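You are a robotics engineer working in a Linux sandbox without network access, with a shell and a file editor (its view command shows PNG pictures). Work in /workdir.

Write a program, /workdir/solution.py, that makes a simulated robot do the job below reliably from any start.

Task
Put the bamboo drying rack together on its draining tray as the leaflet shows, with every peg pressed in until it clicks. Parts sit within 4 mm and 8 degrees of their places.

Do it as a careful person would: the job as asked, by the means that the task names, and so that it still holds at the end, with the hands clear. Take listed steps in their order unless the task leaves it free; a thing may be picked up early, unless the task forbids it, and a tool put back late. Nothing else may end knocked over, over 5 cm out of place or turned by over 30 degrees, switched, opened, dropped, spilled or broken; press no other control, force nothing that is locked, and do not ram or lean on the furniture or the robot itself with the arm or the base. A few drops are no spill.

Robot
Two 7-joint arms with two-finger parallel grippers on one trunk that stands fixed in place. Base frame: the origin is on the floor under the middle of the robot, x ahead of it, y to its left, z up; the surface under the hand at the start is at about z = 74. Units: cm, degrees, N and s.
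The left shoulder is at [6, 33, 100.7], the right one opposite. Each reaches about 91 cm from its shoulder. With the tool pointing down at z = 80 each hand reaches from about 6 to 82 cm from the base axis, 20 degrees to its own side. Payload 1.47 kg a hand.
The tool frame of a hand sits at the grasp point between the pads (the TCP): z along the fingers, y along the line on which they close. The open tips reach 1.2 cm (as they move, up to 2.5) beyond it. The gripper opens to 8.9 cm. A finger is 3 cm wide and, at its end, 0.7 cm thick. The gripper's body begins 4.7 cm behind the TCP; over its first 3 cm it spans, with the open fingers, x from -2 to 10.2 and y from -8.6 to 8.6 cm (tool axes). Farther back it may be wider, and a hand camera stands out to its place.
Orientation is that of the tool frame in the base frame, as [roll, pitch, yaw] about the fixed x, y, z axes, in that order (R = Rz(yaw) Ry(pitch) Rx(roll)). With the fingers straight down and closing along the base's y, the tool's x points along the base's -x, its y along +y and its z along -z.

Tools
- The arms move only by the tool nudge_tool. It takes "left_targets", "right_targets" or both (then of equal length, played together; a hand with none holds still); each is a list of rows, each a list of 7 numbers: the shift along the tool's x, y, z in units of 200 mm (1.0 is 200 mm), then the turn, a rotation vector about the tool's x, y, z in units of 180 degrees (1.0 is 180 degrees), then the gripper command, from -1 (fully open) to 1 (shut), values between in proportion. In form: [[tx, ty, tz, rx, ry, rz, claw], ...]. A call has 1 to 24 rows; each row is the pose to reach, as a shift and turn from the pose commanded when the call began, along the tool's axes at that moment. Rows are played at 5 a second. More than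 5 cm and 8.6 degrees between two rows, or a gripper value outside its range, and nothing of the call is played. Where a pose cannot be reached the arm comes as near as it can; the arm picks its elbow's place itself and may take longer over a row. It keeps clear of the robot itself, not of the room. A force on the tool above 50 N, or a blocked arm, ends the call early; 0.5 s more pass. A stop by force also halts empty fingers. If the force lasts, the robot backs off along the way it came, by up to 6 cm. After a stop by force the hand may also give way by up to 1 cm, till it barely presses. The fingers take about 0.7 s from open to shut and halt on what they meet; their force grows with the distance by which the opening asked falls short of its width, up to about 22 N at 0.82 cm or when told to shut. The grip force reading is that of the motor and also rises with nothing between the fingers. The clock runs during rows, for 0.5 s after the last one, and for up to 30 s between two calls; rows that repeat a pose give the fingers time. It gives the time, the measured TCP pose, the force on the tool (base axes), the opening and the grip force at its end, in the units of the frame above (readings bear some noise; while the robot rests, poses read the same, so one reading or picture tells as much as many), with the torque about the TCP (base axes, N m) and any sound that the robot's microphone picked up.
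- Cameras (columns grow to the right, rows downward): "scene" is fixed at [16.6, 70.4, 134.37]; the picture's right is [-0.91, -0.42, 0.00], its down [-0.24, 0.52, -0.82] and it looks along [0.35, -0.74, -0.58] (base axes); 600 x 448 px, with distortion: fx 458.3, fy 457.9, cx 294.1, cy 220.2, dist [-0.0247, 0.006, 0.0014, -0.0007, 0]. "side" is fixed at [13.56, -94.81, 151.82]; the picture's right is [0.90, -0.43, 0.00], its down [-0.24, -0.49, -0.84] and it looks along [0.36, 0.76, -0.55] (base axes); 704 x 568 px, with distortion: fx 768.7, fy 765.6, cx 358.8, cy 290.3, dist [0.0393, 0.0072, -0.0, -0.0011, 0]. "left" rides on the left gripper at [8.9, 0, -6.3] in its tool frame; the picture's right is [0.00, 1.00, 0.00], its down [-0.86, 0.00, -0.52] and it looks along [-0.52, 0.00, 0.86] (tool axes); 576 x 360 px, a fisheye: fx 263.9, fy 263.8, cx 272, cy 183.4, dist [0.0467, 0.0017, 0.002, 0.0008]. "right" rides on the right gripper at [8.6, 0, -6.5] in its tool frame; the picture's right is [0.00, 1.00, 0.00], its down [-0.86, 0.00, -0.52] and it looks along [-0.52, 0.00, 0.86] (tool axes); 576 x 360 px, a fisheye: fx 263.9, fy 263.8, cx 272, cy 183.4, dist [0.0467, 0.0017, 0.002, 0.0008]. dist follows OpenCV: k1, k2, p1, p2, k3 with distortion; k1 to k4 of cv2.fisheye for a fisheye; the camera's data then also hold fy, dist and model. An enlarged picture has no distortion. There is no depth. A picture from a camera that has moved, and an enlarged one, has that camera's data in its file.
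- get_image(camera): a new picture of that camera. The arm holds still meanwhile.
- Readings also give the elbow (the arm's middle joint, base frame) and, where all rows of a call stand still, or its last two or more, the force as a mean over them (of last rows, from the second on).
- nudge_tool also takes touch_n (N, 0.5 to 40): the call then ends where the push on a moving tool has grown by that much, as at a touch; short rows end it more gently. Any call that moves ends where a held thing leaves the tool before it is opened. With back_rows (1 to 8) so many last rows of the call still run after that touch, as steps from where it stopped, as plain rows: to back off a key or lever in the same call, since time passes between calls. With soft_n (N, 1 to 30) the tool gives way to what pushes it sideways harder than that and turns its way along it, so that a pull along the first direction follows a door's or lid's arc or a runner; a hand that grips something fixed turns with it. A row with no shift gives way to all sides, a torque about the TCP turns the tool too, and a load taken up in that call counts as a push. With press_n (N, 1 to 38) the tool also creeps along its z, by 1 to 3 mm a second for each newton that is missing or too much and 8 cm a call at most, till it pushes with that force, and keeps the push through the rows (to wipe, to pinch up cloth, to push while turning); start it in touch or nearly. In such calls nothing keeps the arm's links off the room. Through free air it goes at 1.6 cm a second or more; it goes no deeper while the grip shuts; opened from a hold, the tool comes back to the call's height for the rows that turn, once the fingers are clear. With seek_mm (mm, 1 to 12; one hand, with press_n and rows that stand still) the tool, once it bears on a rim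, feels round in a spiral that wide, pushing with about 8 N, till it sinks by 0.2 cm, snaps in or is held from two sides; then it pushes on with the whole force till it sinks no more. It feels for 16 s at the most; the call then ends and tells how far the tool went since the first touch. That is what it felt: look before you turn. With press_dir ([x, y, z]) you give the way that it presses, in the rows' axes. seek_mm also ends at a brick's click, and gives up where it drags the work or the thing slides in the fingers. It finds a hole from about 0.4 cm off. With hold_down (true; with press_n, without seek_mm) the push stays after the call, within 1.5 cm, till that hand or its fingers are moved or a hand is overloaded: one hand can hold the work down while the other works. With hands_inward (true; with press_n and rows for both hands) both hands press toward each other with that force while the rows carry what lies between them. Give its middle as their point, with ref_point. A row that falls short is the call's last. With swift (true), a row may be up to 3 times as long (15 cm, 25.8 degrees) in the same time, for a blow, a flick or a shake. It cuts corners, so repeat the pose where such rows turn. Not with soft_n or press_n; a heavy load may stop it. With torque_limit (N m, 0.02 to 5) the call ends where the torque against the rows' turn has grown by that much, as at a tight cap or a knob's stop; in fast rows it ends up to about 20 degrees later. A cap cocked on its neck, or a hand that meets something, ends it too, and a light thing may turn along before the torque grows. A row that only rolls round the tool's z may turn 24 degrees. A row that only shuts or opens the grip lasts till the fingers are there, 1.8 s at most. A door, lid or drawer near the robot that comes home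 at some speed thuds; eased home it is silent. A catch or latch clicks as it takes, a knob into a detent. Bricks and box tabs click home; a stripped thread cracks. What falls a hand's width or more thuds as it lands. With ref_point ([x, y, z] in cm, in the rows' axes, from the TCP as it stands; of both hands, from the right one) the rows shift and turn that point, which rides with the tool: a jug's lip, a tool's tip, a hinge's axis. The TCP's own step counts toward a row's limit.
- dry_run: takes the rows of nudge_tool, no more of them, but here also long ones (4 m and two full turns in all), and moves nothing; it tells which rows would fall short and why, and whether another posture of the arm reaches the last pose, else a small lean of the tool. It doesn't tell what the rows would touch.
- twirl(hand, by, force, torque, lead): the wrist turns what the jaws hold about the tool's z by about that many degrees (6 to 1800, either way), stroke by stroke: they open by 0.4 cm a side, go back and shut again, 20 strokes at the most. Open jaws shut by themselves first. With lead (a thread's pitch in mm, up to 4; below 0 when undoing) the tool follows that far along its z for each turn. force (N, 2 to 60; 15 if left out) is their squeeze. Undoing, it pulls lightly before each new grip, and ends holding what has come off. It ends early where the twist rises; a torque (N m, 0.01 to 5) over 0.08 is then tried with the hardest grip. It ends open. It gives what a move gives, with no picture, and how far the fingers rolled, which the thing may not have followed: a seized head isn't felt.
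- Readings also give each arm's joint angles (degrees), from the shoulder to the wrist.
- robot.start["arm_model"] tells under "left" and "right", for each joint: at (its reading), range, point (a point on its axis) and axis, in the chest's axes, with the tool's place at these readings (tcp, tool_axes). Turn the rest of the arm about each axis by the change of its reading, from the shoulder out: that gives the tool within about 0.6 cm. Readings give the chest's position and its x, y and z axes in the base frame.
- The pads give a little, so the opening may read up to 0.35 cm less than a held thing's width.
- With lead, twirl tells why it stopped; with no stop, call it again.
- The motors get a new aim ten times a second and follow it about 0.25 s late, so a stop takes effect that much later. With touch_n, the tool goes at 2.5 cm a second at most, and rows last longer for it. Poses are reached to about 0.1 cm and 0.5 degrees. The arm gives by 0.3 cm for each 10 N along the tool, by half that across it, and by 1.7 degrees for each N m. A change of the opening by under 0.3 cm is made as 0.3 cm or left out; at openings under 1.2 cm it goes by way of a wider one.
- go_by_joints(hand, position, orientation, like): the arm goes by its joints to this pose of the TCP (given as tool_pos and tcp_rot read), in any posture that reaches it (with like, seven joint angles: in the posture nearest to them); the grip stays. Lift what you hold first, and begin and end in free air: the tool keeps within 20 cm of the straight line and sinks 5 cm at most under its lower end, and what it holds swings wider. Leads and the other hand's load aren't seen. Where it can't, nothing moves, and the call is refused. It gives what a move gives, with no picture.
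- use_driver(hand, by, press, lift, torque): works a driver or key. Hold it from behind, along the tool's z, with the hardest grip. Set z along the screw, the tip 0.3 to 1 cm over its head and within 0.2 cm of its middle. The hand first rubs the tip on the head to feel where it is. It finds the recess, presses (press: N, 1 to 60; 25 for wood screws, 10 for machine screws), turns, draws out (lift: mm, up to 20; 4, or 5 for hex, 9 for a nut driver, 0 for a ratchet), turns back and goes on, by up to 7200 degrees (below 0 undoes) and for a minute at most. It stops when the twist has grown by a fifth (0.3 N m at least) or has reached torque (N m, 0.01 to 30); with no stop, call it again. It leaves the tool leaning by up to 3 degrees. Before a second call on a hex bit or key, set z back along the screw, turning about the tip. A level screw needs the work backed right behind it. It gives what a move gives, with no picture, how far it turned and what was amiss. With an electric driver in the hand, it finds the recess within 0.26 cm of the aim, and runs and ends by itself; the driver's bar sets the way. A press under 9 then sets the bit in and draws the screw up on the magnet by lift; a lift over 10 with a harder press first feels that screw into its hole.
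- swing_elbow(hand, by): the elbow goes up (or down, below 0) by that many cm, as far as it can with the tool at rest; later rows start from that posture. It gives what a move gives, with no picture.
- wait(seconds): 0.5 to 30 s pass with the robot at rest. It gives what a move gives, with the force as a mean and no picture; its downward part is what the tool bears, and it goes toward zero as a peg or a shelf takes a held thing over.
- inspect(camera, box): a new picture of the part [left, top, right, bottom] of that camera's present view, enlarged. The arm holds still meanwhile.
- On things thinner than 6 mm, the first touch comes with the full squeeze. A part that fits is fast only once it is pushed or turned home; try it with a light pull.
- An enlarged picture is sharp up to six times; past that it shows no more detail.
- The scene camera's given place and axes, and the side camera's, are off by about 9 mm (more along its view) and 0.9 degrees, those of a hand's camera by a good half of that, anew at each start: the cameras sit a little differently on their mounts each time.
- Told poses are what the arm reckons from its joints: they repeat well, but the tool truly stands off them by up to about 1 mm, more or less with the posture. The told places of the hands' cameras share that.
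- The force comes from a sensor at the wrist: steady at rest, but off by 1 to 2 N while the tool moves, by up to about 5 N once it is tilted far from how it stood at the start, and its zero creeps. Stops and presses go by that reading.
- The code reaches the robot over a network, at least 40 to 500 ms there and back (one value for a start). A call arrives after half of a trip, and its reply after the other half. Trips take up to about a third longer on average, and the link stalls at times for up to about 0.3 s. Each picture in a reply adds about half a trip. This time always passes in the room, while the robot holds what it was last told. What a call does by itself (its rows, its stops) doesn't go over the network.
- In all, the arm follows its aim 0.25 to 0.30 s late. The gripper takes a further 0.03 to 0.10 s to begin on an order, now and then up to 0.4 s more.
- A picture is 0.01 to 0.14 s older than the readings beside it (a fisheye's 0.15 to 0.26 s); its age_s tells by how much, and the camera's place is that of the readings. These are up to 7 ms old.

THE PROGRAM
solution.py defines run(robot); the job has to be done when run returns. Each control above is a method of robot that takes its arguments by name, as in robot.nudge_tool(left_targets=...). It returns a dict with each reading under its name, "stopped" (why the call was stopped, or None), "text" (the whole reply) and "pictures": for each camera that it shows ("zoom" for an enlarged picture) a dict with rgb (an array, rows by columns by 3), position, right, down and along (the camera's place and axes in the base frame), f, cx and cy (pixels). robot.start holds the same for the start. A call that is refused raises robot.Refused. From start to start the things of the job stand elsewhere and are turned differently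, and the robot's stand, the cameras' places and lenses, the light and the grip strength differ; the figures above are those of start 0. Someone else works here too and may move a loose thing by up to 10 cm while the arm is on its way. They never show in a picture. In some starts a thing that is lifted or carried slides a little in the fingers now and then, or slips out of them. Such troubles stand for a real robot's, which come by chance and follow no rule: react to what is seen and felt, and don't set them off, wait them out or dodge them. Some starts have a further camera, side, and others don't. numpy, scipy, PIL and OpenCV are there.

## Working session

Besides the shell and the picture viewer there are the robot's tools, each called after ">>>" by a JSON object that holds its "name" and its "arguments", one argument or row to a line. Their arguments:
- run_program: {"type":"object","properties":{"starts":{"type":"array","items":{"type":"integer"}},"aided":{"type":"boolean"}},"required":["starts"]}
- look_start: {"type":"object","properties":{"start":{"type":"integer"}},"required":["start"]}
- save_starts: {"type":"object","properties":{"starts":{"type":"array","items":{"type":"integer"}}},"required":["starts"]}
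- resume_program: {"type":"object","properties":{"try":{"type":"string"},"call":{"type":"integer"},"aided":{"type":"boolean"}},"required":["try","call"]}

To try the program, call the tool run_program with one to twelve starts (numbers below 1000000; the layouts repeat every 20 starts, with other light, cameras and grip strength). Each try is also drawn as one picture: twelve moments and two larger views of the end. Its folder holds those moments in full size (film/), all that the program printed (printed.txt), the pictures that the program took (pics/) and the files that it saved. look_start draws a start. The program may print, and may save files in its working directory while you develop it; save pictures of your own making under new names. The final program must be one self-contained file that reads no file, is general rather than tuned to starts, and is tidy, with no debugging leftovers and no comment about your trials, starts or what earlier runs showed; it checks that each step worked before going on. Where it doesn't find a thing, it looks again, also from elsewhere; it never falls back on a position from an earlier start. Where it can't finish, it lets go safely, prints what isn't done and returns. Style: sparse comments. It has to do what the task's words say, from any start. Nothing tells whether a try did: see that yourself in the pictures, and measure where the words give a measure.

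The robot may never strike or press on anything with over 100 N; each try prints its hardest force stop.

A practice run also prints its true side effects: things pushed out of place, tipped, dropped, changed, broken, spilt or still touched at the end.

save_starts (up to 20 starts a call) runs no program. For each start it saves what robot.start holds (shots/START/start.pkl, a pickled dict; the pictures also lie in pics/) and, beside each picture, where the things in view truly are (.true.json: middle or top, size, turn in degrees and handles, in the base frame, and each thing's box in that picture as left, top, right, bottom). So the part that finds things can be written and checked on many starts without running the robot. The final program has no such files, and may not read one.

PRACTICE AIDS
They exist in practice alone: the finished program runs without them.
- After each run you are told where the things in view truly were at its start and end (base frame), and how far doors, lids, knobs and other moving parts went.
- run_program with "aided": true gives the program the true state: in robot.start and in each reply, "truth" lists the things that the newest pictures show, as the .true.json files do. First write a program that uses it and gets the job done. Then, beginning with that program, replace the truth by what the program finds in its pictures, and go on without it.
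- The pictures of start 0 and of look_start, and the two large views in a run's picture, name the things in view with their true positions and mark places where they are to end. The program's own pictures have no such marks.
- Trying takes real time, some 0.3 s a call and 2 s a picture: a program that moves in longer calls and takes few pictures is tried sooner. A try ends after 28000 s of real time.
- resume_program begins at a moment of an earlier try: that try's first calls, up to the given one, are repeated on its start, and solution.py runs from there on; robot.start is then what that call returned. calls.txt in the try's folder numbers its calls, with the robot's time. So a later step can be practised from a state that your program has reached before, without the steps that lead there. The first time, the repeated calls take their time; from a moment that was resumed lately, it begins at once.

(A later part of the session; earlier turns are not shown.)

```bash
cd /workdir; for s in 717 709 719 715; do echo "#### $s"; sed -n '/FORCED/,/== cup/p' runs/030_start$s/log.txt | grep -E "FORCED|DRAG|TROUBLE|found|plan |lose|SEEK|HANDOVER" | cut -c1-200; done
```

```text
#### 717
FORCED at [48.68, -24.62] gap 3.38
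   lose peg [48.68, -24.62, 74.0]
 SEEK peg [48.7, -24.6, 74.0]
   found peg [49.82, -25.16, 74.95, 127.37, -1.01, 126.28] 0.91
   lose peg [49.82, -25.16, 74.95]
TROUBLE in choose: no part for it can be gripped as it lies
 SEEK peg [49.8, -25.2, 75.0]
   found peg [49.8, -25.16, 74.64, 126.77, -1.12, 126.77] 0.91
 DRAG by [6.5, -0.1, 0.0] plan right peg [49.8, -25.2, 74.6] face0 c3.2 tips[0.0, 0.0, -0.0] (34.1 -13 ln0) o0.0
 DRAGGED
TROUBLE in choose: room had to be made first
 plan right peg [55.7, -25.5, 74.6] face1 c8.7 tips[-0.3, 0.0, -2.1] (24.3 -11 ln0) o2.1
 HANDOVER
 plan left peg [39.0, -4.5, 79.1] face0 c0.8 tips[0.0, 0.0, 1.1] (34.4 108 ln45) o3.3
#### 709
FORCED at [58.78, -19.67] gap 3.51
   lose peg [58.78, -19.67, 74.0]
 SEEK peg [58.8, -19.7, 74.0]
   found peg [58.61, -18.96, 74.64, -6.41, -89.83, -6.41] 0.98
 DRAG by [-11.9, 1.2, 0.0] plan right peg [58.6, -19.0, 74.6] face0 c4.3 tips[0.0, 0.0, -0.0] (12.2 -17 ln0) o0.0
 DRAGGED
TROUBLE in choose: room had to be made first
 plan right peg [48.0, -17.2, 74.6] face1 c5.3 tips[-0.3, 0.0, -2.1] (25.8 -30 ln0) o2.8
 HANDOVER
 plan left peg [49.3, -1.9, 82.0] face0 c0.7 tips[-0.2, 0.0, 1.1] (26.9 -79 ln50) o3.3
#### 719
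FORCED at [49.61, -19.96] gap 4.43
   lose peg [49.61, -19.96, 74.0]
 SEEK peg [49.6, -20.0, 74.0]
   found peg [50.47, -20.37, 74.64, -125.22, -4.43, -125.22] 0.94
 DRAG by [-12.0, 0.7, -0.0] plan right peg [50.5, -20.4, 74.6] face0 c0.0 tips[0.0, 0.0, -0.0] (20.1 -17 ln0) o0.0
   lose peg [38.75, -19.72, 74.64]
 DRAGGED
TROUBLE in choose: room had to be made first
 SEEK peg [38.7, -19.7, 74.6]
   found peg [38.95, -20.26, 74.64, -117.65, -18.47, -117.65] 0.96
 DRAG by [-0.6, 1.9, 0.0] plan right peg [38.9, -20.3, 74.6] face0 c0.0 tips[0.0, 0.0, -0.0] (37.1 -3 ln0) o0.0
 DRAGGED
TROUBLE in choose: room had to be made first
 plan right peg [38.6, -19.4, 74.6] face1 c5.8 tips[-0.3, 0.0, -2.1] (39.3 -4 ln0) o2.8
 HANDOVER
 plan left peg [39.1, -1.8, 79.0] face0 c0.4 tips[0.0, 0.0, 1.1] (35.6 105 ln45) o3.3
#### 715
```

```bash
cd /workdir && grep -n -E "FORCED|DRAG|TROUBLE|found|plan |lose|SEEK|HANDOVER|^==" runs/030_start715/log.txt | sed -n '30,200p' | cut -c1-200
```

```text
195: plan left slat [51.0, 31.8, 75.0] face0 c0.1 tips[0.0, 0.0, -0.6] (27.4 -87 ln0) o3.3
227:== slat 3
228: plan left slat [37.9, 30.1, 75.0] face0 c3.8 tips[-1.5, 0.0, -0.6] (40.2 -81 ln0) o2.6
258:== slat 4
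259: plan left slat [34.2, 33.1, 75.0] face0 c0.1 tips[0.0, 0.0, -0.6] (44.2 -89 ln0) o3.3
288:== cup shelf
289: plan left shelf [58.3, 32.6, 74.8] face0 c0.5 tips[0.0, 0.0, -0.7] (20.2 -89 ln0) o7.1
320:== far peg of slat 1
322: plan right peg [38.7, -13.2, 79.2] face0 c1.8 tips[-0.4, 0.0, 1.1] (38.2 -66 ln19) o2.8
363:== near peg of slat 1
366: plan left peg [47.4, -14.3, 79.2] face0 c2.6 tips[0.0, 0.0, 1.1] (9.2 -59 ln0) o2.8
406:== far peg of slat 2
408: plan right peg [43.1, -13.8, 79.2] face0 c0.2 tips[-0.2, 0.0, 1.1] (32.0 -68 ln9) o2.8
445:== near peg of slat 2
446: plan right peg [38.2, -17.7, 79.2] face0 c0.7 tips[0.0, 0.0, 1.1] (36.0 -61 ln0) o2.8
479:== far peg of slat 3
480: plan right peg [46.9, -18.8, 79.2] face0 c0.2 tips[-0.2, 0.0, 1.1] (31.1 -59 ln9) o2.8
511:== near peg of slat 3
512: plan right peg [42.6, -18.2, 79.2] face0 c0.0 tips[0.0, 0.0, 1.1] (32.3 -69 ln0) o2.8
526:   lose peg [46.41, -7.69, 84.54]
527:TROUBLE in travel: the part slipped out
528:== near peg of slat 3
529: SEEK peg [46.4, -7.7, 84.5]
555:   found peg [49.54, -9.3, 74.64, 117.72, -18.36, 117.72] 0.95
556: plan right peg [34.2, -12.7, 79.2] face0 c0.0 tips[0.0, 0.0, 1.1] (36.9 -59 ln0) o2.8
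587:== far peg of slat 4
588: plan right peg [33.9, -17.2, 79.2] face0 c0.0 tips[0.0, 0.0, 1.1] (39.6 -65 ln0) o2.8
618: DRAG by [3.8, -1.2, 0.0] plan right peg [49.4, -9.3, 74.6] face0 c5.5 tips[0.0, 0.0, -0.0] (27.9 128 ln0) o0.0
633: DRAGGED
634:TROUBLE in choose: room had to be made first
636:== near peg of slat 4
637: DRAG by [2.9, -0.9, 0.0] plan right peg [50.7, -9.6, 74.6] face0 c6.5 tips[0.0, 0.0, -0.0] (26.9 129 ln0) o0.0
651: DRAGGED
652:TROUBLE in choose: room had to be made first
654:== near peg of slat 4
655: DRAG by [2.4, -0.7, 0.0] plan right peg [51.1, -9.7, 74.6] face0 c6.7 tips[0.0, 0.0, -0.0] (26.7 130 ln0) o0.0
670: DRAGGED
671:TROUBLE in choose: room had to be made first
673:== near peg of slat 4
674: DRAG by [1.9, -0.6, 0.0] plan right peg [51.7, -9.9, 74.6] face0 c6.5 tips[0.0, 0.0, -0.0] (26.3 131 ln0) o0.0
693: DRAGGED
694:TROUBLE in choose: room had to be made first
696:== near peg of slat 4
697: SEEK tray [55.1, 6.4, 74.0]
718:   lose peg [52.43, -10.24, 74.64]
719:TROUBLE in choose: no part for it can be gripped as it lies
720:== near peg of slat 4
721: SEEK peg [52.4, -10.2, 74.6]
740:   found peg [52.5, -10.11, 74.64, 118.04, -17.81, 118.04] 0.96
741:   lose peg [52.5, -10.11, 74.64]
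742:TROUBLE in choose: no part for it can be gripped as it lies
743:== near peg of slat 4
744: SEEK peg [52.5, -10.1, 74.6]
762:   found peg [52.52, -10.1, 74.64, 118.03, -17.84, 118.03] 0.95
763:   lose peg [52.52, -10.1, 74.64]
764:TROUBLE in choose: no part for it can be gripped as it lies
765:== cup
766: SEEK peg [52.5, -10.1, 74.6]
784:   found peg [52.52, -10.1, 74.64, 118.11, -17.7, 118.11] 0.96
785: plan right cup [59.3, -14.3, 79.0] face0 c0.0 tips[0.0, 0.0, 1.7] (15.5 -67 ln0) o5.9
811:== CHECK
```

```bash
cd /workdir && sed -n '616,719p' runs/030_start715/log.txt | cut -c1-260 | grep -v "observe cup"; grep SURVEY runs/030_start715/log.txt | cut -c1-900
```

```text
  #273 t706 r 3r  p[58.02, 3.68, 88.98] F[0.5, 0.2, -0.4] w2.89 g0 J[-117.0, -43.0, 138.0, 78.0, 30.0, 69.0, 50.0] 
  #274 t709 r 4r  p[57.99, 3.59, 92.95] F[0.6, 0.0, -0.3] w8.88 g0 J[-117.0, -41.0, 138.0, 75.0, 27.0, 73.0, 51.0] 
 DRAG by [3.8, -1.2, 0.0] plan right peg [49.4, -9.3, 74.6] face0 c5.5 tips[0.0, 0.0, -0.0] (27.9 128 ln0) o0.0
  #275 t742 r 14r  p[49.68, -2.97, 90.8] F[1.0, 0.2, 0.1] w8.88 g0 J[-117.0, -17.0, 149.0, 109.0, 10.0, 57.0, -50.0] 
  #276 t746 r 14r  p[43.08, -8.17, 84.69] F[0.4, 0.2, -0.2] w8.88 g0 J[-112.0, -7.0, 145.0, 132.0, 6.0, 43.0, -133.0] 
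  #277 look 68 miss [-0.0, -0.02, 0.0]
   observe tray at [55.04, 6.4, 74.0] d[-0.06, 0.03, 0.0, -0.0, -0.0, 0.11] s0.91/717 0.08 
   observe peg at [49.41, -9.2, 74.64] d[0.03, 0.13, -0.0, 0.0, 0.0, 0.07] s0.89/76 
  #278 t750 r 2r  p[43.09, -8.15, 84.7] F[0.4, 0.3, -0.2] w0.0 g23 J[-112.0, -7.0, 145.0, 131.0, 6.0, 43.0, -133.0] 
  #279 t754 r 14r {'touch_n': 4} p[43.13, -8.09, 80.6] F[0.3, 0.3, -0.3] w0.0 g23 J[-116.0, -13.0, 150.0, 133.0, 11.0, 37.0, -136.0] 
  #280 t758 r 14r {'touch_n': 4} p[43.15, -8.03, 76.7] F[0.4, 0.0, 0.0] w0.0 g22 J[-117.0, -19.0, 152.0, 133.0, 17.0, 31.0, -141.0] 
  #281 t760 r 10r {'touch_n': 8} p[44.59, -8.48, 76.69] F[0.4, 0.2, -0.1] w0.0 g23 J[-121.0, -20.0, 154.0, 131.0, 17.0, 32.0, -142.0] stopped in row 6 (right hand): the force on the tool changed by as much as was asked; the commanded pose now lies on the row's
  #282 t762 r 6r  p[44.26, -8.43, 80.66] F[0.5, 0.2, -0.2] w0.0 g22 J[-117.0, -14.0, 150.0, 131.0, 12.0, 38.0, -139.0] 
  #283 t763 r 4r  p[44.32, -8.35, 84.72] F[0.5, 0.2, -0.3] w8.88 g0 J[-114.0, -9.0, 147.0, 130.0, 7.0, 43.0, -135.0] 
  #284 look 69 miss [0.01, 0.05, 0.03]
   observe tray at [55.35, 6.4, 74.0] d[0.25, 0.04, 0.0, -0.0, -0.0, 0.95] s0.92/725 0.07 
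   observe peg at [50.67, -9.59, 74.64] d[0.3, -0.09, 0.0, -0.0, -0.0, 0.34] s0.86/76 
 DRAGGED
TROUBLE in choose: room had to be made first
  #285 t767 r 3r  p[44.33, -8.37, 88.0] F[0.3, 0.2, -0.3] w8.88 g0 J[-112.0, -5.0, 145.0, 128.0, 4.0, 49.0, -132.0] 
== near peg of slat 4
 DRAG by [2.9, -0.9, 0.0] plan right peg [50.7, -9.6, 74.6] face0 c6.5 tips[0.0, 0.0, -0.0] (26.9 129 ln0) o0.0
  #286 t799 r 5r  p[44.41, -8.51, 84.69] F[0.4, 0.2, 0.1] w8.88 g0 J[-116.0, -8.0, 149.0, 130.0, 6.0, 43.0, -135.0] 
  #287 look 70 miss [0.03, -0.05, 0.0]
   observe tray at [55.36, 6.42, 74.0] d[0.26, 0.05, 0.0, -0.0, -0.0, 0.92] s0.92/723 0.1 
   observe peg at [50.76, -9.59, 74.64] d[0.09, -0.0, 0.0, 0.0, 0.0, 0.04] s0.89/76 
  #288 t803 r 2r  p[44.41, -8.51, 84.71] F[0.5, 0.3, 0.3] w0.0 g22 J[-116.0, -8.0, 148.0, 130.0, 6.0, 43.0, -135.0] 
  #289 t807 r 14r {'touch_n': 4} p[44.46, -8.43, 80.59] F[0.6, 0.3, 0.0] w0.0 g23 J[-117.0, -14.0, 149.0, 131.0, 12.0, 37.0, -139.0] 
  #290 t810 r 14r {'touch_n': 4} p[44.48, -8.47, 76.67] F[0.5, 0.3, -0.1] w0.0 g23 J[-120.0, -20.0, 154.0, 131.0, 17.0, 32.0, -142.0] 
  #291 t812 r 8r {'touch_n': 8} p[45.11, -8.62, 76.66] F[0.6, -0.1, -0.3] w0.0 g22 J[-121.0, -21.0, 153.0, 130.0, 18.0, 32.0, -143.0] stopped in row 4 (right hand): the force on the tool changed by as much as was asked; the commanded pose now lies on the row's
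  #292 t814 r 6r  p[44.87, -8.59, 80.71] F[0.4, 0.4, -0.2] w0.0 g22 J[-117.0, -15.0, 149.0, 130.0, 12.0, 38.0, -140.0] 
  #293 t816 r 4r  p[44.78, -8.59, 84.66] F[0.7, 0.1, 0.1] w8.88 g0 J[-114.0, -9.0, 146.0, 129.0, 8.0, 44.0, -136.0] 
  #294 look 71 miss [-0.05, 0.0, -0.02]
   observe tray at [55.56, 6.44, 74.0] d[0.46, 0.07, 0.0, -0.0, -0.0, 1.57] s0.92/720 0.05 
   observe peg at [51.08, -9.69, 74.64] d[0.17, -0.1, 0.0, -0.0, -0.0, -0.05] s0.86/76 
 DRAGGED
TROUBLE in choose: room had to be made first
  #295 t819 r 3r  p[44.87, -8.58, 88.03] F[0.4, 0.4, -0.1] w8.88 g0 J[-112.0, -6.0, 144.0, 127.0, 4.0, 49.0, -134.0] 
== near peg of slat 4
 DRAG by [2.4, -0.7, 0.0] plan right peg [51.1, -9.7, 74.6] face0 c6.7 tips[0.0, 0.0, -0.0] (26.7 130 ln0) o0.0
  #296 t846 r 5r  p[44.8, -8.51, 84.75] F[0.5, 0.3, 0.0] w8.88 g0 J[-116.0, -9.0, 148.0, 129.0, 6.0, 43.0, -135.0] 
  #297 look 72 miss [0.01, 0.03, 0.05]
   observe tray at [55.54, 6.45, 74.0] d[0.44, 0.08, 0.0, -0.0, -0.0, 1.59] s0.92/726 0.06 
   observe peg at [51.12, -9.69, 74.64] d[0.03, -0.0, -0.0, 0.0, 0.0, 0.06] s0.88/76 
  #298 t850 r 2r  p[44.79, -8.52, 84.75] F[0.5, 0.3, -0.2] w0.0 g23 J[-116.0, -9.0, 148.0, 129.0, 6.0, 43.0, -135.0] 
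  #299 t853 r 14r {'touch_n': 4} p[44.77, -8.54, 80.54] F[0.6, 0.3, 0.1] w0.0 g23 J[-116.0, -15.0, 149.0, 131.0, 12.0, 37.0, -139.0] 
  #300 t857 r 14r {'touch_n': 4} p[44.81, -8.54, 76.68] F[0.5, 0.3, 0.2] w0.0 g22 J[-120.0, -20.0, 153.0, 131.0, 17.0, 32.0, -142.0] 
  #301 t858 r 6r {'touch_n': 8} p[45.52, -8.75, 76.74] F[0.4, 0.1, 0.0] w0.0 g23 J[-120.0, -21.0, 153.0, 130.0, 18.0, 32.0, -144.0] stopped in row 4 (right hand): the force on the tool changed by as much as was asked; the commanded pose now lies on the row's l
  #302 t860 r 6r  p[45.22, -8.67, 80.66] F[0.6, 0.3, 0.0] w0.0 g23 J[-117.0, -15.0, 149.0, 130.0, 13.0, 38.0, -140.0] 
  #303 t862 r 4r  p[45.17, -8.63, 84.7] F[0.4, 0.5, 0.0] w8.88 g0 J[-114.0, -10.0, 145.0, 128.0, 8.0, 44.0, -136.0] 
  #304 look 73 miss [-0.02, 0.02, 0.02]
   observe tray at [54.9, 6.34, 74.0] d[-0.2, -0.03, -0.0, 0.0, -0.0, 2.02] s0.41/724 0.04 
   observe tray at [55.92, 6.39, 74.0] d[0.82, 0.03, 0.0, -0.0, -0.0, 2.61] s0.88/726 0.03 
   observe peg at [51.68, -9.87, 74.64] d[0.33, -0.12, 0.0, -0.0, -0.0, 0.37] s0.86/76 
 DRAGGED
TROUBLE in choose: room had to be made first
  #305 t867 r 3r  p[45.2, -8.64, 88.01] F[0.5, 0.4, -0.2] w8.88 g0 J[-112.0, -6.0, 143.0, 127.0, 4.0, 48.0, -134.0] 
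== near peg of slat 4
 DRAG by [1.9, -0.6, 0.0] plan right peg [51.7, -9.9, 74.6] face0 c6.5 tips[0.0, 0.0, -0.0] (26.3 131 ln0) o0.0
  #306 t897 r 5r  p[45.36, -8.78, 84.69] F[0.5, 0.3, -0.1] w8.88 g0 J[-116.0, -10.0, 147.0, 128.0, 8.0, 44.0, -137.0] 
  #307 look 74 miss [-0.01, -0.01, 0.0]
   observe tray at [54.9, 6.36, 74.0] d[-0.2, -0.01, 0.0, 0.0, -0.0, 2.08] s0.43/728 0.08 
   observe tray at [55.91, 6.41, 74.0] d[0.81, 0.04, 0.0, -0.0, -0.0, 2.61] s0.90/726 0.08 
   observe peg at [51.77, -9.87, 74.64] d[0.09, -0.0, 0.0, -0.0, -0.0, 0.03] s0.91/76 
  #308 t902 r 2r  p[45.36, -8.78, 84.7] F[0.3, 0.3, -0.2] w0.0 g23 J[-116.0, -10.0, 147.0, 128.0, 8.0, 44.0, -137.0] 
  #309 t906 r 14r {'touch_n': 4} p[45.43, -8.8, 80.58] F[0.5, 0.1, 0.2] w0.0 g23 J[-117.0, -16.0, 148.0, 129.0, 14.0, 38.0, -141.0] 
  #310 t909 r 14r {'touch_n': 4} p[45.44, -8.76, 76.67] F[0.5, 0.2, -0.3] w0.0 g23 J[-118.0, -22.0, 151.0, 130.0, 20.0, 33.0, -146.0] 
  #311 t911 r 5r {'touch_n': 8} p[46.09, -9.02, 76.68] F[0.1, 0.1, 0.2] w0.0 g22 J[-121.0, -22.0, 152.0, 129.0, 19.0, 33.0, -146.0] stopped in row 4 (right hand): the force on the tool changed by as much as was asked; the commanded pose now lies on the row's l
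  #312 t913 r 6r  p[45.84, -8.94, 80.7] F[0.3, 0.5, -0.1] w0.0 g23 J[-117.0, -16.0, 148.0, 129.0, 14.0, 38.0, -142.0] 
  #313 t915 r 4r  p[45.81, -8.96, 84.67] F[0.4, 0.3, -0.2] w8.88 g0 J[-114.0, -11.0, 145.0, 128.0, 9.0, 44.0, -138.0] 
  #314 look 75 miss [-0.02, -0.01, -0.01]
   observe tray at [55.22, 6.37, 74.0] d[0.12, 0.01, 0.0, 0.0, -0.01, 2.55] s0.38/725 0.05 
   observe tray at [55.23, 6.38, 74.0] d[0.13, 0.02, 0.0, 0.0, -0.01, 2.48] s0.38/724 0.04 
   observe tray at [55.23, 6.36, 74.0] d[0.14, -0.0, -0.0, 0.0, -0.01, 2.46] s0.37/727 0.05 
   observe tray at [55.2, 6.38, 74.0] d[0.1, 0.02, 0.0, 0.0, -0.0, 2.62] s0.40/725 0.04 
   observe tray at [55.2, 6.37, 74.0] d[0.1, -0.0, 0.0, 0.0, -0.0, 2.6] s0.40/724 0.05 
   observe peg at [52.3, -10.02, 74.64] d[0.35, -0.04, 0.0, -0.0, -0.0, 0.0] s0.84/76 
 DRAGGED
TROUBLE in choose: room had to be made first
  #315 t923 r 3r  p[45.76, -8.92, 88.04] F[0.6, 0.3, -0.2] w8.88 g0 J[-112.0, -7.0, 143.0, 126.0, 6.0, 49.0, -136.0] 
== near peg of slat 4
 SEEK tray [55.1, 6.4, 74.0]
  #316 t926 r 14r  p[38.18, -42.01, 106.06] F[0.5, 0.3, -0.2] w8.88 g0 J[-147.0, 37.0, 144.0, 127.0, -21.0, 85.0, -85.0] 
  #317 t931 r 0r {'hand': 'right'} p[38.03, -41.99, 106.01] F[0.3, 0.3, -0.1] w8.88 g0 J[-14.0, -28.0, -1.0, 128.0, -1.0, 80.0, -105.0] 
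  #318 t934 l 12r  p[53.95, 6.98, 92.07] F[-0.1, 0.6, -0.3] w8.88 g0 J[31.0, 16.0, -2.0, 106.0, 1.0, 57.0, -0.0] 
  #319 look 76 miss [0.02, -0.07, -0.07]
   observe tray at [56.15, 6.46, 74.0] d[1.05, 0.09, -0.0, -0.01, -0.01, 3.5] s0.87/1292 -0.0 
   observe peg at [52.4, -10.19, 74.64] d[0.1, -0.17, 0.0, -0.0, -0.0, 0.02] s0.91/70 
  #320 t941 l 16r  p[54.84, 5.04, 92.09] F[-0.2, 0.4, -0.2] w8.88 g0 J[45.0, 21.0, -17.0, 98.0, 5.0, 63.0, 108.0] 
  #321 look 77 miss [-0.01, 0.01, -0.06]
   observe tray at [56.21, 6.4, 74.0] d[0.06, -0.05, 0.0, -0.01, -0.0, 0.14] s0.88/2478 -0.07 
  #322 t950 l 15r  p[55.52, 6.11, 92.15] F[-0.3, 0.4, -0.2] w8.88 g0 J[30.0, 20.0, -1.0, 98.0, 0.0, 62.0, -0.0] 
  #323 t954 l 15r  p[56.19, 7.27, 92.15] F[-0.1, 0.3, -0.2] w8.88 g0 J[14.0, 22.0, 15.0, 97.0, -4.0, 63.0, -109.0] 
  #324 look 78 miss [0.03, 0.03, -0.01]
   observe tray at [56.21, 6.42, 74.01] d[-0.0, 0.01, 0.01, -0.01, -0.01, 0.02] s0.87/3778 -0.08 
   observe peg at [52.43, -10.24, 74.64] d[0.03, -0.05, 0.0, -0.0, -0.0, 0.16] s0.95/151 
  #325 t964 l 22r  p[53.83, 5.76, 92.17] F[-0.2, 0.2, -0.3] w8.88 g0 J[37.0, 17.0, -8.0, 103.0, 1.0, 59.0, 56.0] 
  #326 look 79 miss [-0.02, -0.04, 0.01]
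   observe tray at [56.21, 6.41, 74.01] d[-0.0, -0.01, 0.01, -0.01, -0.01, -0.0] s0.87/5143 -0.02 
   observe tray at [56.21, 6.41, 74.01] d[-0.0, -0.0, 0.01, -0.01, -0.01, 0.0] s0.87/5143 -0.02 
   lose peg [52.43, -10.24, 74.64]
TROUBLE in choose: no part for it can be gripped as it lies
SURVEY tray [55.14, 6.19] -90; leaflet [73.22, 1.25] -94; peg block [40.62, -15.68] -7; peg [38.7, -13.19] 0; peg [47.43, -14.2] 0; peg [43.07, -13.72] 0; peg [38.19, -17.68] -0; peg [46.93, -18.71] -0; peg [42.55, -18.19] 0; peg [34.29, -12.67] 0; peg [33.82, -17.13] 0; cup [59.23, -14.34] 0; shelf [58.32, 32.52] 90; rail [39.0, 5.17] -94; rail [50.77, -25.25] -10; slat [37.99, 30.05] 91; slat [46.64, 36.15] 96; slat [51.08, 31.73] 91; slat [34.29, 32.97] 91 cams [([-0.0, -0.02, 0.1, -0.21, 0.33, -0.57], [0.75, 0.81, 0.87]), ([0.34, 0.22, 0.52, -0.66, -0.14, 0.04], [0.82, 0.84, 0.9])]
```

```bash
cd /workdir && cat tmp/pics.py; grep -n "look" runs/030_start715/log.txt | sed -n '55,90p' | cut -c1-60 | tr '\n' ';'
```

```text
import glob,os,cv2,json,sys,numpy as np
r=sys.argv[1]
fs=[f for f in sorted(glob.glob(f'runs/{r}/pics/*.png')) if not os.path.basename(f).startswith('000')]
if len(sys.argv)==2:
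    print(' '.join(f"{i}:{os.path.basename(f)[:5]}{np.round(json.load(open(f[:-3]+'json'))['position']).astype(int).tolist()}".replace(' ','') for i,f in enumerate(fs) if i>=8)); sys.exit()
ims=[]
for i in map(int,sys.argv[2:]):
    im=cv2.resize(cv2.imread(fs[i]),(448,280),interpolation=cv2.INTER_AREA); cv2.putText(im,f'{i}',(4,16),0,0.55,(0,255,255),2); ims.append(im)
while len(ims)%3: ims.append(ims[0]*0)
cv2.imwrite('tmp/a.png',np.vstack([np.hstack(ims[k:k+3]) for k in range(0,len(ims),3)]))
491:  #214 look 54 miss [0.03, -0.03, 0.02];494:  #216 look 55 miss [0.03, 0.03, -0.02];514:  #228 look 56 miss [-0.04, -0.03, 0.02];522:  #231 look 57 miss [-0.03, -0.0, -0.02];531:  #234 look 58 miss [0.0, 0.0, 0.0];537:  #236 look 59 miss [-0.02, -0.02, 0.0];544:  #239 look 60 miss [0.02, 0.03, 0.0];549:  #241 look 61 miss [-0.04, 0.02, -0.03];558:  #243 look 62 miss [-0.04, 0.02, -0.01];565:  #246 look 63 miss [0.0, -0.03, -0.06];570:  #248 look 64 miss [0.01, 0.04, -0.01];590:  #259 look 65 miss [-0.04, 0.02, -0.08];596:  #262 look 66 miss [-0.02, 0.03, -0.04];600:  #264 look 67 miss [0.06, -0.01, -0.02];621:  #277 look 68 miss [-0.0, -0.02, 0.0];630:  #284 look 69 miss [0.01, 0.05, 0.03];639:  #287 look 70 miss [0.03, -0.05, 0.0];648:  #294 look 71 miss [-0.05, 0.0, -0.02];657:  #297 look 72 miss [0.01, 0.03, 0.05];666:  #304 look 73 miss [-0.02, 0.02, 0.02];676:  #307 look 74 miss [-0.01, -0.01, 0.0];686:  #314 look 75 miss [-0.02, -0.01, -0.01];701:  #319 look 76 miss [0.02, -0.07, -0.07];705:  #321 look 77 miss [-0.01, 0.01, -0.06];709:  #324 look 78 miss [0.03, 0.03, -0.01];714:  #326 look 79 miss [-0.02, -0.04, 0.01];724:  #329 look 80 miss [0.0, -0.0, -0.0];728:  #331 look 81 miss [0.02, 0.01, 0.02];733:  #334 look 82 miss [-0.03, -0.02, 0.0];736:  #336 look 83 miss [0.02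, -0.06, -0.02];746:  #338 look 84 miss [-0.02, -0.05, -0.04];750:  #340 look 85 miss [-0.02, 0.05, 0.05];755:  #343 look 86 miss [0.05, -0.0, -0.01];758:  #345 look 87 miss [-0.0, -0.01, 0.0];768:  #347 look 88 miss [-0.0, 0.0, 0.04];772:  #349 look 89 miss [-0.0, 0.01, 0.03];
```

```bash
cd /workdir && python tmp/pics.py 030_start715 58 60 68 69 75 78
```

```text
(no output)
```

View /workdir/tmp/a.png

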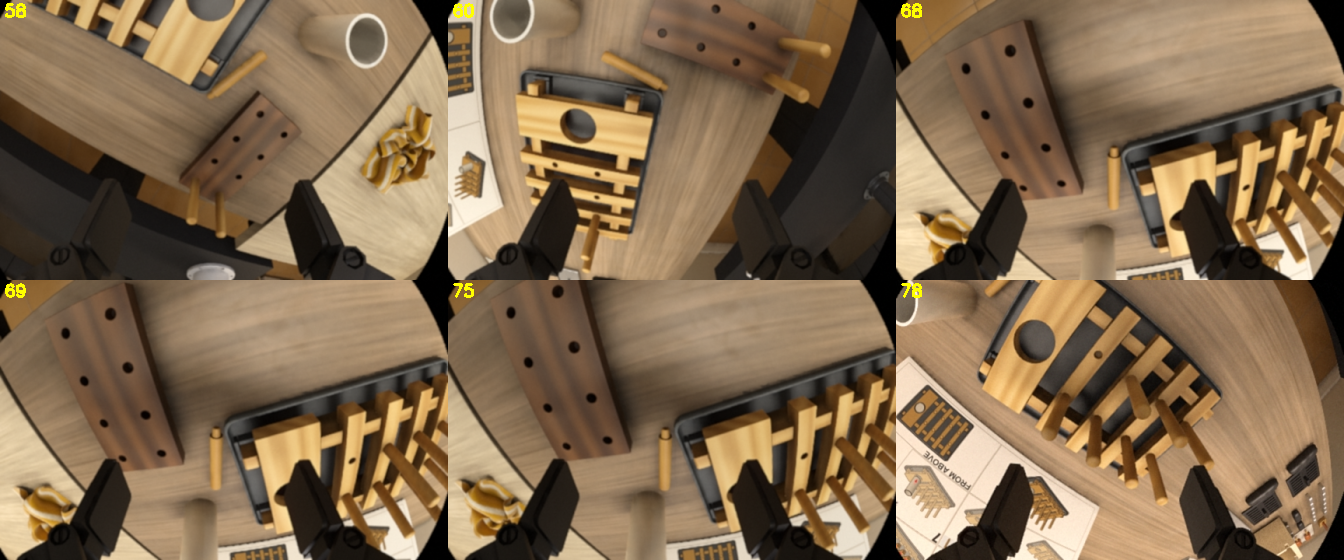

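```bash
cd /workdir && for f in $(grep -l "slipped out" runs/*/log.txt); do if grep -q FORCED $f; then continue; fi; echo "## $f $(grep -m1 SURVEY $f | cut -c8-100)"; grep -E -B1 -A40 "slipped out" $f | grep -E "lose|found" | head -3 | cut -c1-110; done 2>/dev/null | head -120
```

```text
## runs/010_start101/log.txt tray [55.17, 1.23] -90; leaflet [75.97, -4.66] -85; peg block [54.72, -22.33] -30; peg [50.18
   found slat [41.67, 22.45, 74.98, 0.0, -0.0, 90.73] 1.0
## runs/010_start109/log.txt tray [65.11, -3.56] -90; leaflet [77.25, -3.83] -89; peg block [53.11, -25.24] 0; peg [46.48,
   found rail [44.06, -8.33, 75.57, 0.01, 0.01, -91.94] 0.97
   found slat [60.81, 19.74, 74.92, 70.82, -66.82, -66.83] 1.0
   found shelf [70.92, 23.09, 74.85, 0.0, -0.0, 110.42] 1.0
## runs/014_start100/log.txt tray [60.17, 1.18] -90; leaflet [83.25, 3.64] -91; peg block [56.98, -26.82] -170; peg [58.76
   lose rail [49.54, 3.0, 84.12]
   found rail [46.92, 3.5, 74.7, -72.84, 63.43, -63.43] 0.9
   lose slat [50.83, 17.82, 80.54]
## runs/015_start100/log.txt tray [60.15, 1.19] -90; leaflet [83.28, 3.49] -91; peg block [56.93, -26.83] 10; peg [50.05, 
   lose peg [52.16, -21.83, 84.41]
   found peg [45.21, -15.57, 74.64, -106.79, -34.48, -106.79] 0.98
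## runs/019_start202/log.txt tray [60.29, 6.33] -90; leaflet [78.72, 2.59] -104; peg block [47.15, -18.67] -166; peg [53.0
   lose slat [44.58, 28.78, 80.56]
   found slat [40.69, 31.72, 75.0, 0.0, 0.0, 64.14] 0.93
## runs/019_start205/log.txt tray [60.07, 6.01] -90; leaflet [77.46, 6.52] -94; peg block [47.76, -18.53] -173; peg [54.02
   lose slat [52.53, 29.41, 80.58]
   found slat [51.97, 33.75, 75.0, 0.0, 0.0, 109.05] 0.91
## runs/019_start207/log.txt tray [55.08, 1.21] -90; leaflet [75.62, -5.83] -92; peg block [46.99, -21.96] 4; peg [44.6, -
   lose shelf [64.17, 23.27, 80.41]
   found shelf [65.53, 27.76, 74.8, 0.0, 0.0, 12.14] 0.92
   lose shelf [62.2, 16.49, 80.38]
## runs/019_start208/log.txt tray [70.25, 1.18] -90; leaflet [90.07, 0.94] -85; peg block [68.97, -23.32] 21; peg [62.01, 
   lose slat [71.63, 23.51, 82.12]
   found slat [71.41, 26.54, 75.0, 0.0, 0.0, 87.16] 0.91
## runs/020_start213/log.txt tray [64.9, 1.22] -90; leaflet [85.85, 12.45] -88; peg block [53.15, -24.29] 175; peg [59.92,
   lose peg [59.81, -20.75, 84.47]
   found peg [66.99, -26.62, 74.64, -94.02, -49.15, -94.02] 0.96
## runs/022_start400/log.txt tray [60.12, 1.3] -90; leaflet [83.29, 3.37] -91; peg block [56.64, -26.83] -171; peg [58.47,
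   lose slat [54.37, 22.56, 80.56]
   found slat [56.23, 25.47, 74.9, 65.39, 75.03, 75.03] 0.96
## runs/022_start414/log.txt tray [55.28, 6.27] -90; leaflet [77.12, 5.99] -95; peg block [52.17, -21.78] -178; peg [58.69
   lose slat [69.2, 18.19, 80.59]
   found slat [71.61, 18.11, 75.0, 0.0, 0.0, 108.75] 0.95
   lose peg [50.04, -8.01, 84.38]
## runs/030_start715/log.txt tray [55.14, 6.19] -90; leaflet [73.22, 1.25] -94; peg block [40.62, -15.68] -7; peg [38.7, -
   lose peg [46.41, -7.69, 84.54]
   found peg [49.54, -9.3, 74.64, 117.72, -18.36, 117.72] 0.95
```

```bash
cd /workdir && ls runs | tr '\n' ' ' | cut -c1-3000; ls shots | tr '\n' ' '; cat tmp/pegdrop.py | head -40
```

```text
002_start0 003_start0 004_start0 005_start0 006_start15 006_start3 006_start4 006_start8 007_start0 007_start1 007_start13 007_start3 008_start0 009_start0 010_start100 010_start101 010_start102 010_start104 010_start109 010_start115 011_start100 011_start109 012_start109 013_start100 013_start109 014_start100 014_start108 014_start111 014_start112 015_start100 015_start102 015_start104 015_start115 015_start118 016_start102 016_start104 016_start115 017_start102 017_start104 017_start108 017_start115 018_start102 018_start104 018_start109 018_start115 019_start200 019_start201 019_start202 019_start203 019_start204 019_start205 019_start206 019_start207 019_start208 019_start209 020_start210 020_start211 020_start212 020_start213 020_start214 020_start215 020_start216 020_start217 020_start218 020_start219 021_start300 021_start301 021_start302 021_start303 021_start304 021_start305 021_start316 021_start319 022_start400 022_start402 022_start405 022_start406 022_start407 022_start410 022_start414 022_start418 023_start400 023_start402 023_start405 023_start418 024_start421 024_start423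 024_start428 024_start431 025_start428 025_start431 025_start432 025_start437 026_start500 026_start501 026_start502 026_start503 026_start504 026_start505 026_start506 026_start507 026_start508 026_start509 027_start510 027_start511 027_start512 027_start513 027_start514 027_start515 027_start516 027_start517 027_start518 027_start519 028_start123452 028_start18228 028_start250013 028_start377775 028_start40411 028_start481217 028_start600019 028_start7304 028_start777700 028_start91238 029_start609 029_start615 029_start617 029_start619 030_start709 030_start715 030_start717 030_start719 
0 1 10 11 12 13 14 15 16 17 18 19 2 3 4 5 6 7 8 9 
# ---- test: pegs are let go over the shelf
_place0 = Job.place; _done = set(); _rngs = []
def _place3(self, arm, slot):
    if slot.shape is PEG and slot.name not in _done and len(_done) < 6:
        _done.add(slot.name); s = self.scene
        if not _rngs: _rngs.append(np.random.default_rng(int(s.tray.place[0] * 1e6) % 100000))
        r = _rngs[0]; spot = apply(s.tray.pose, (SHELF_X + r.uniform(-3, 3), r.uniform(-8, 6), 0))
        tool = shifted(arm.aim, np.r_[spot[:2], 84.4] - arm.load.place)
        self.travel(arm, tool); say('FORCED DROP peg', _r(arm.load.place, 1))
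        arm.opening = arm.width + 1.0; arm.play([arm.aim, shifted(raised(arm.aim, 0.5), (0, 1.5, 0)), shifted(raised(arm.aim, 3), (0, 3, 0)), shifted(raised(arm.aim, 6), (0, 3, 0))]); arm.grip(0)
        self.check_load(arm)
    return _place0(self, arm, slot)
Job.place = _place3
def _recover(self):
    s = self.scene
    for shape, lead in list(s.leads.items()):
        self.seek(shape, lead); s.leads.pop(shape, None)
    s.locate_block()
Job.recover = _recover
_next = Scene.next_slot
def _next2(self):
    for slot in self.slots:
        if slot.tries >= 4 or (slot.shape is PEG and not slot.thing and not any(t.shape is PEG for t in self.loose) and PEG not in self.leads): slot.tries = 9
    return _next(self)
Scene.next_slot = _next2
_seek0 = Job.seek
def _seek3(self, shape, target):
    out = _seek0(self, shape, target); T = _TRUTH[0]; T = T['things'] if isinstance(T, dict) else T or []
    say('TRUTH', [{k: v for k, v in t.items() if k in ('centre', 'tilt', 'yaw', 'up', 'axis')} for t in T if t.get('name') == 'bamboo peg' and (t.get('tilt') or 0) > 6])
    return out
Job.seek = _seek3
```

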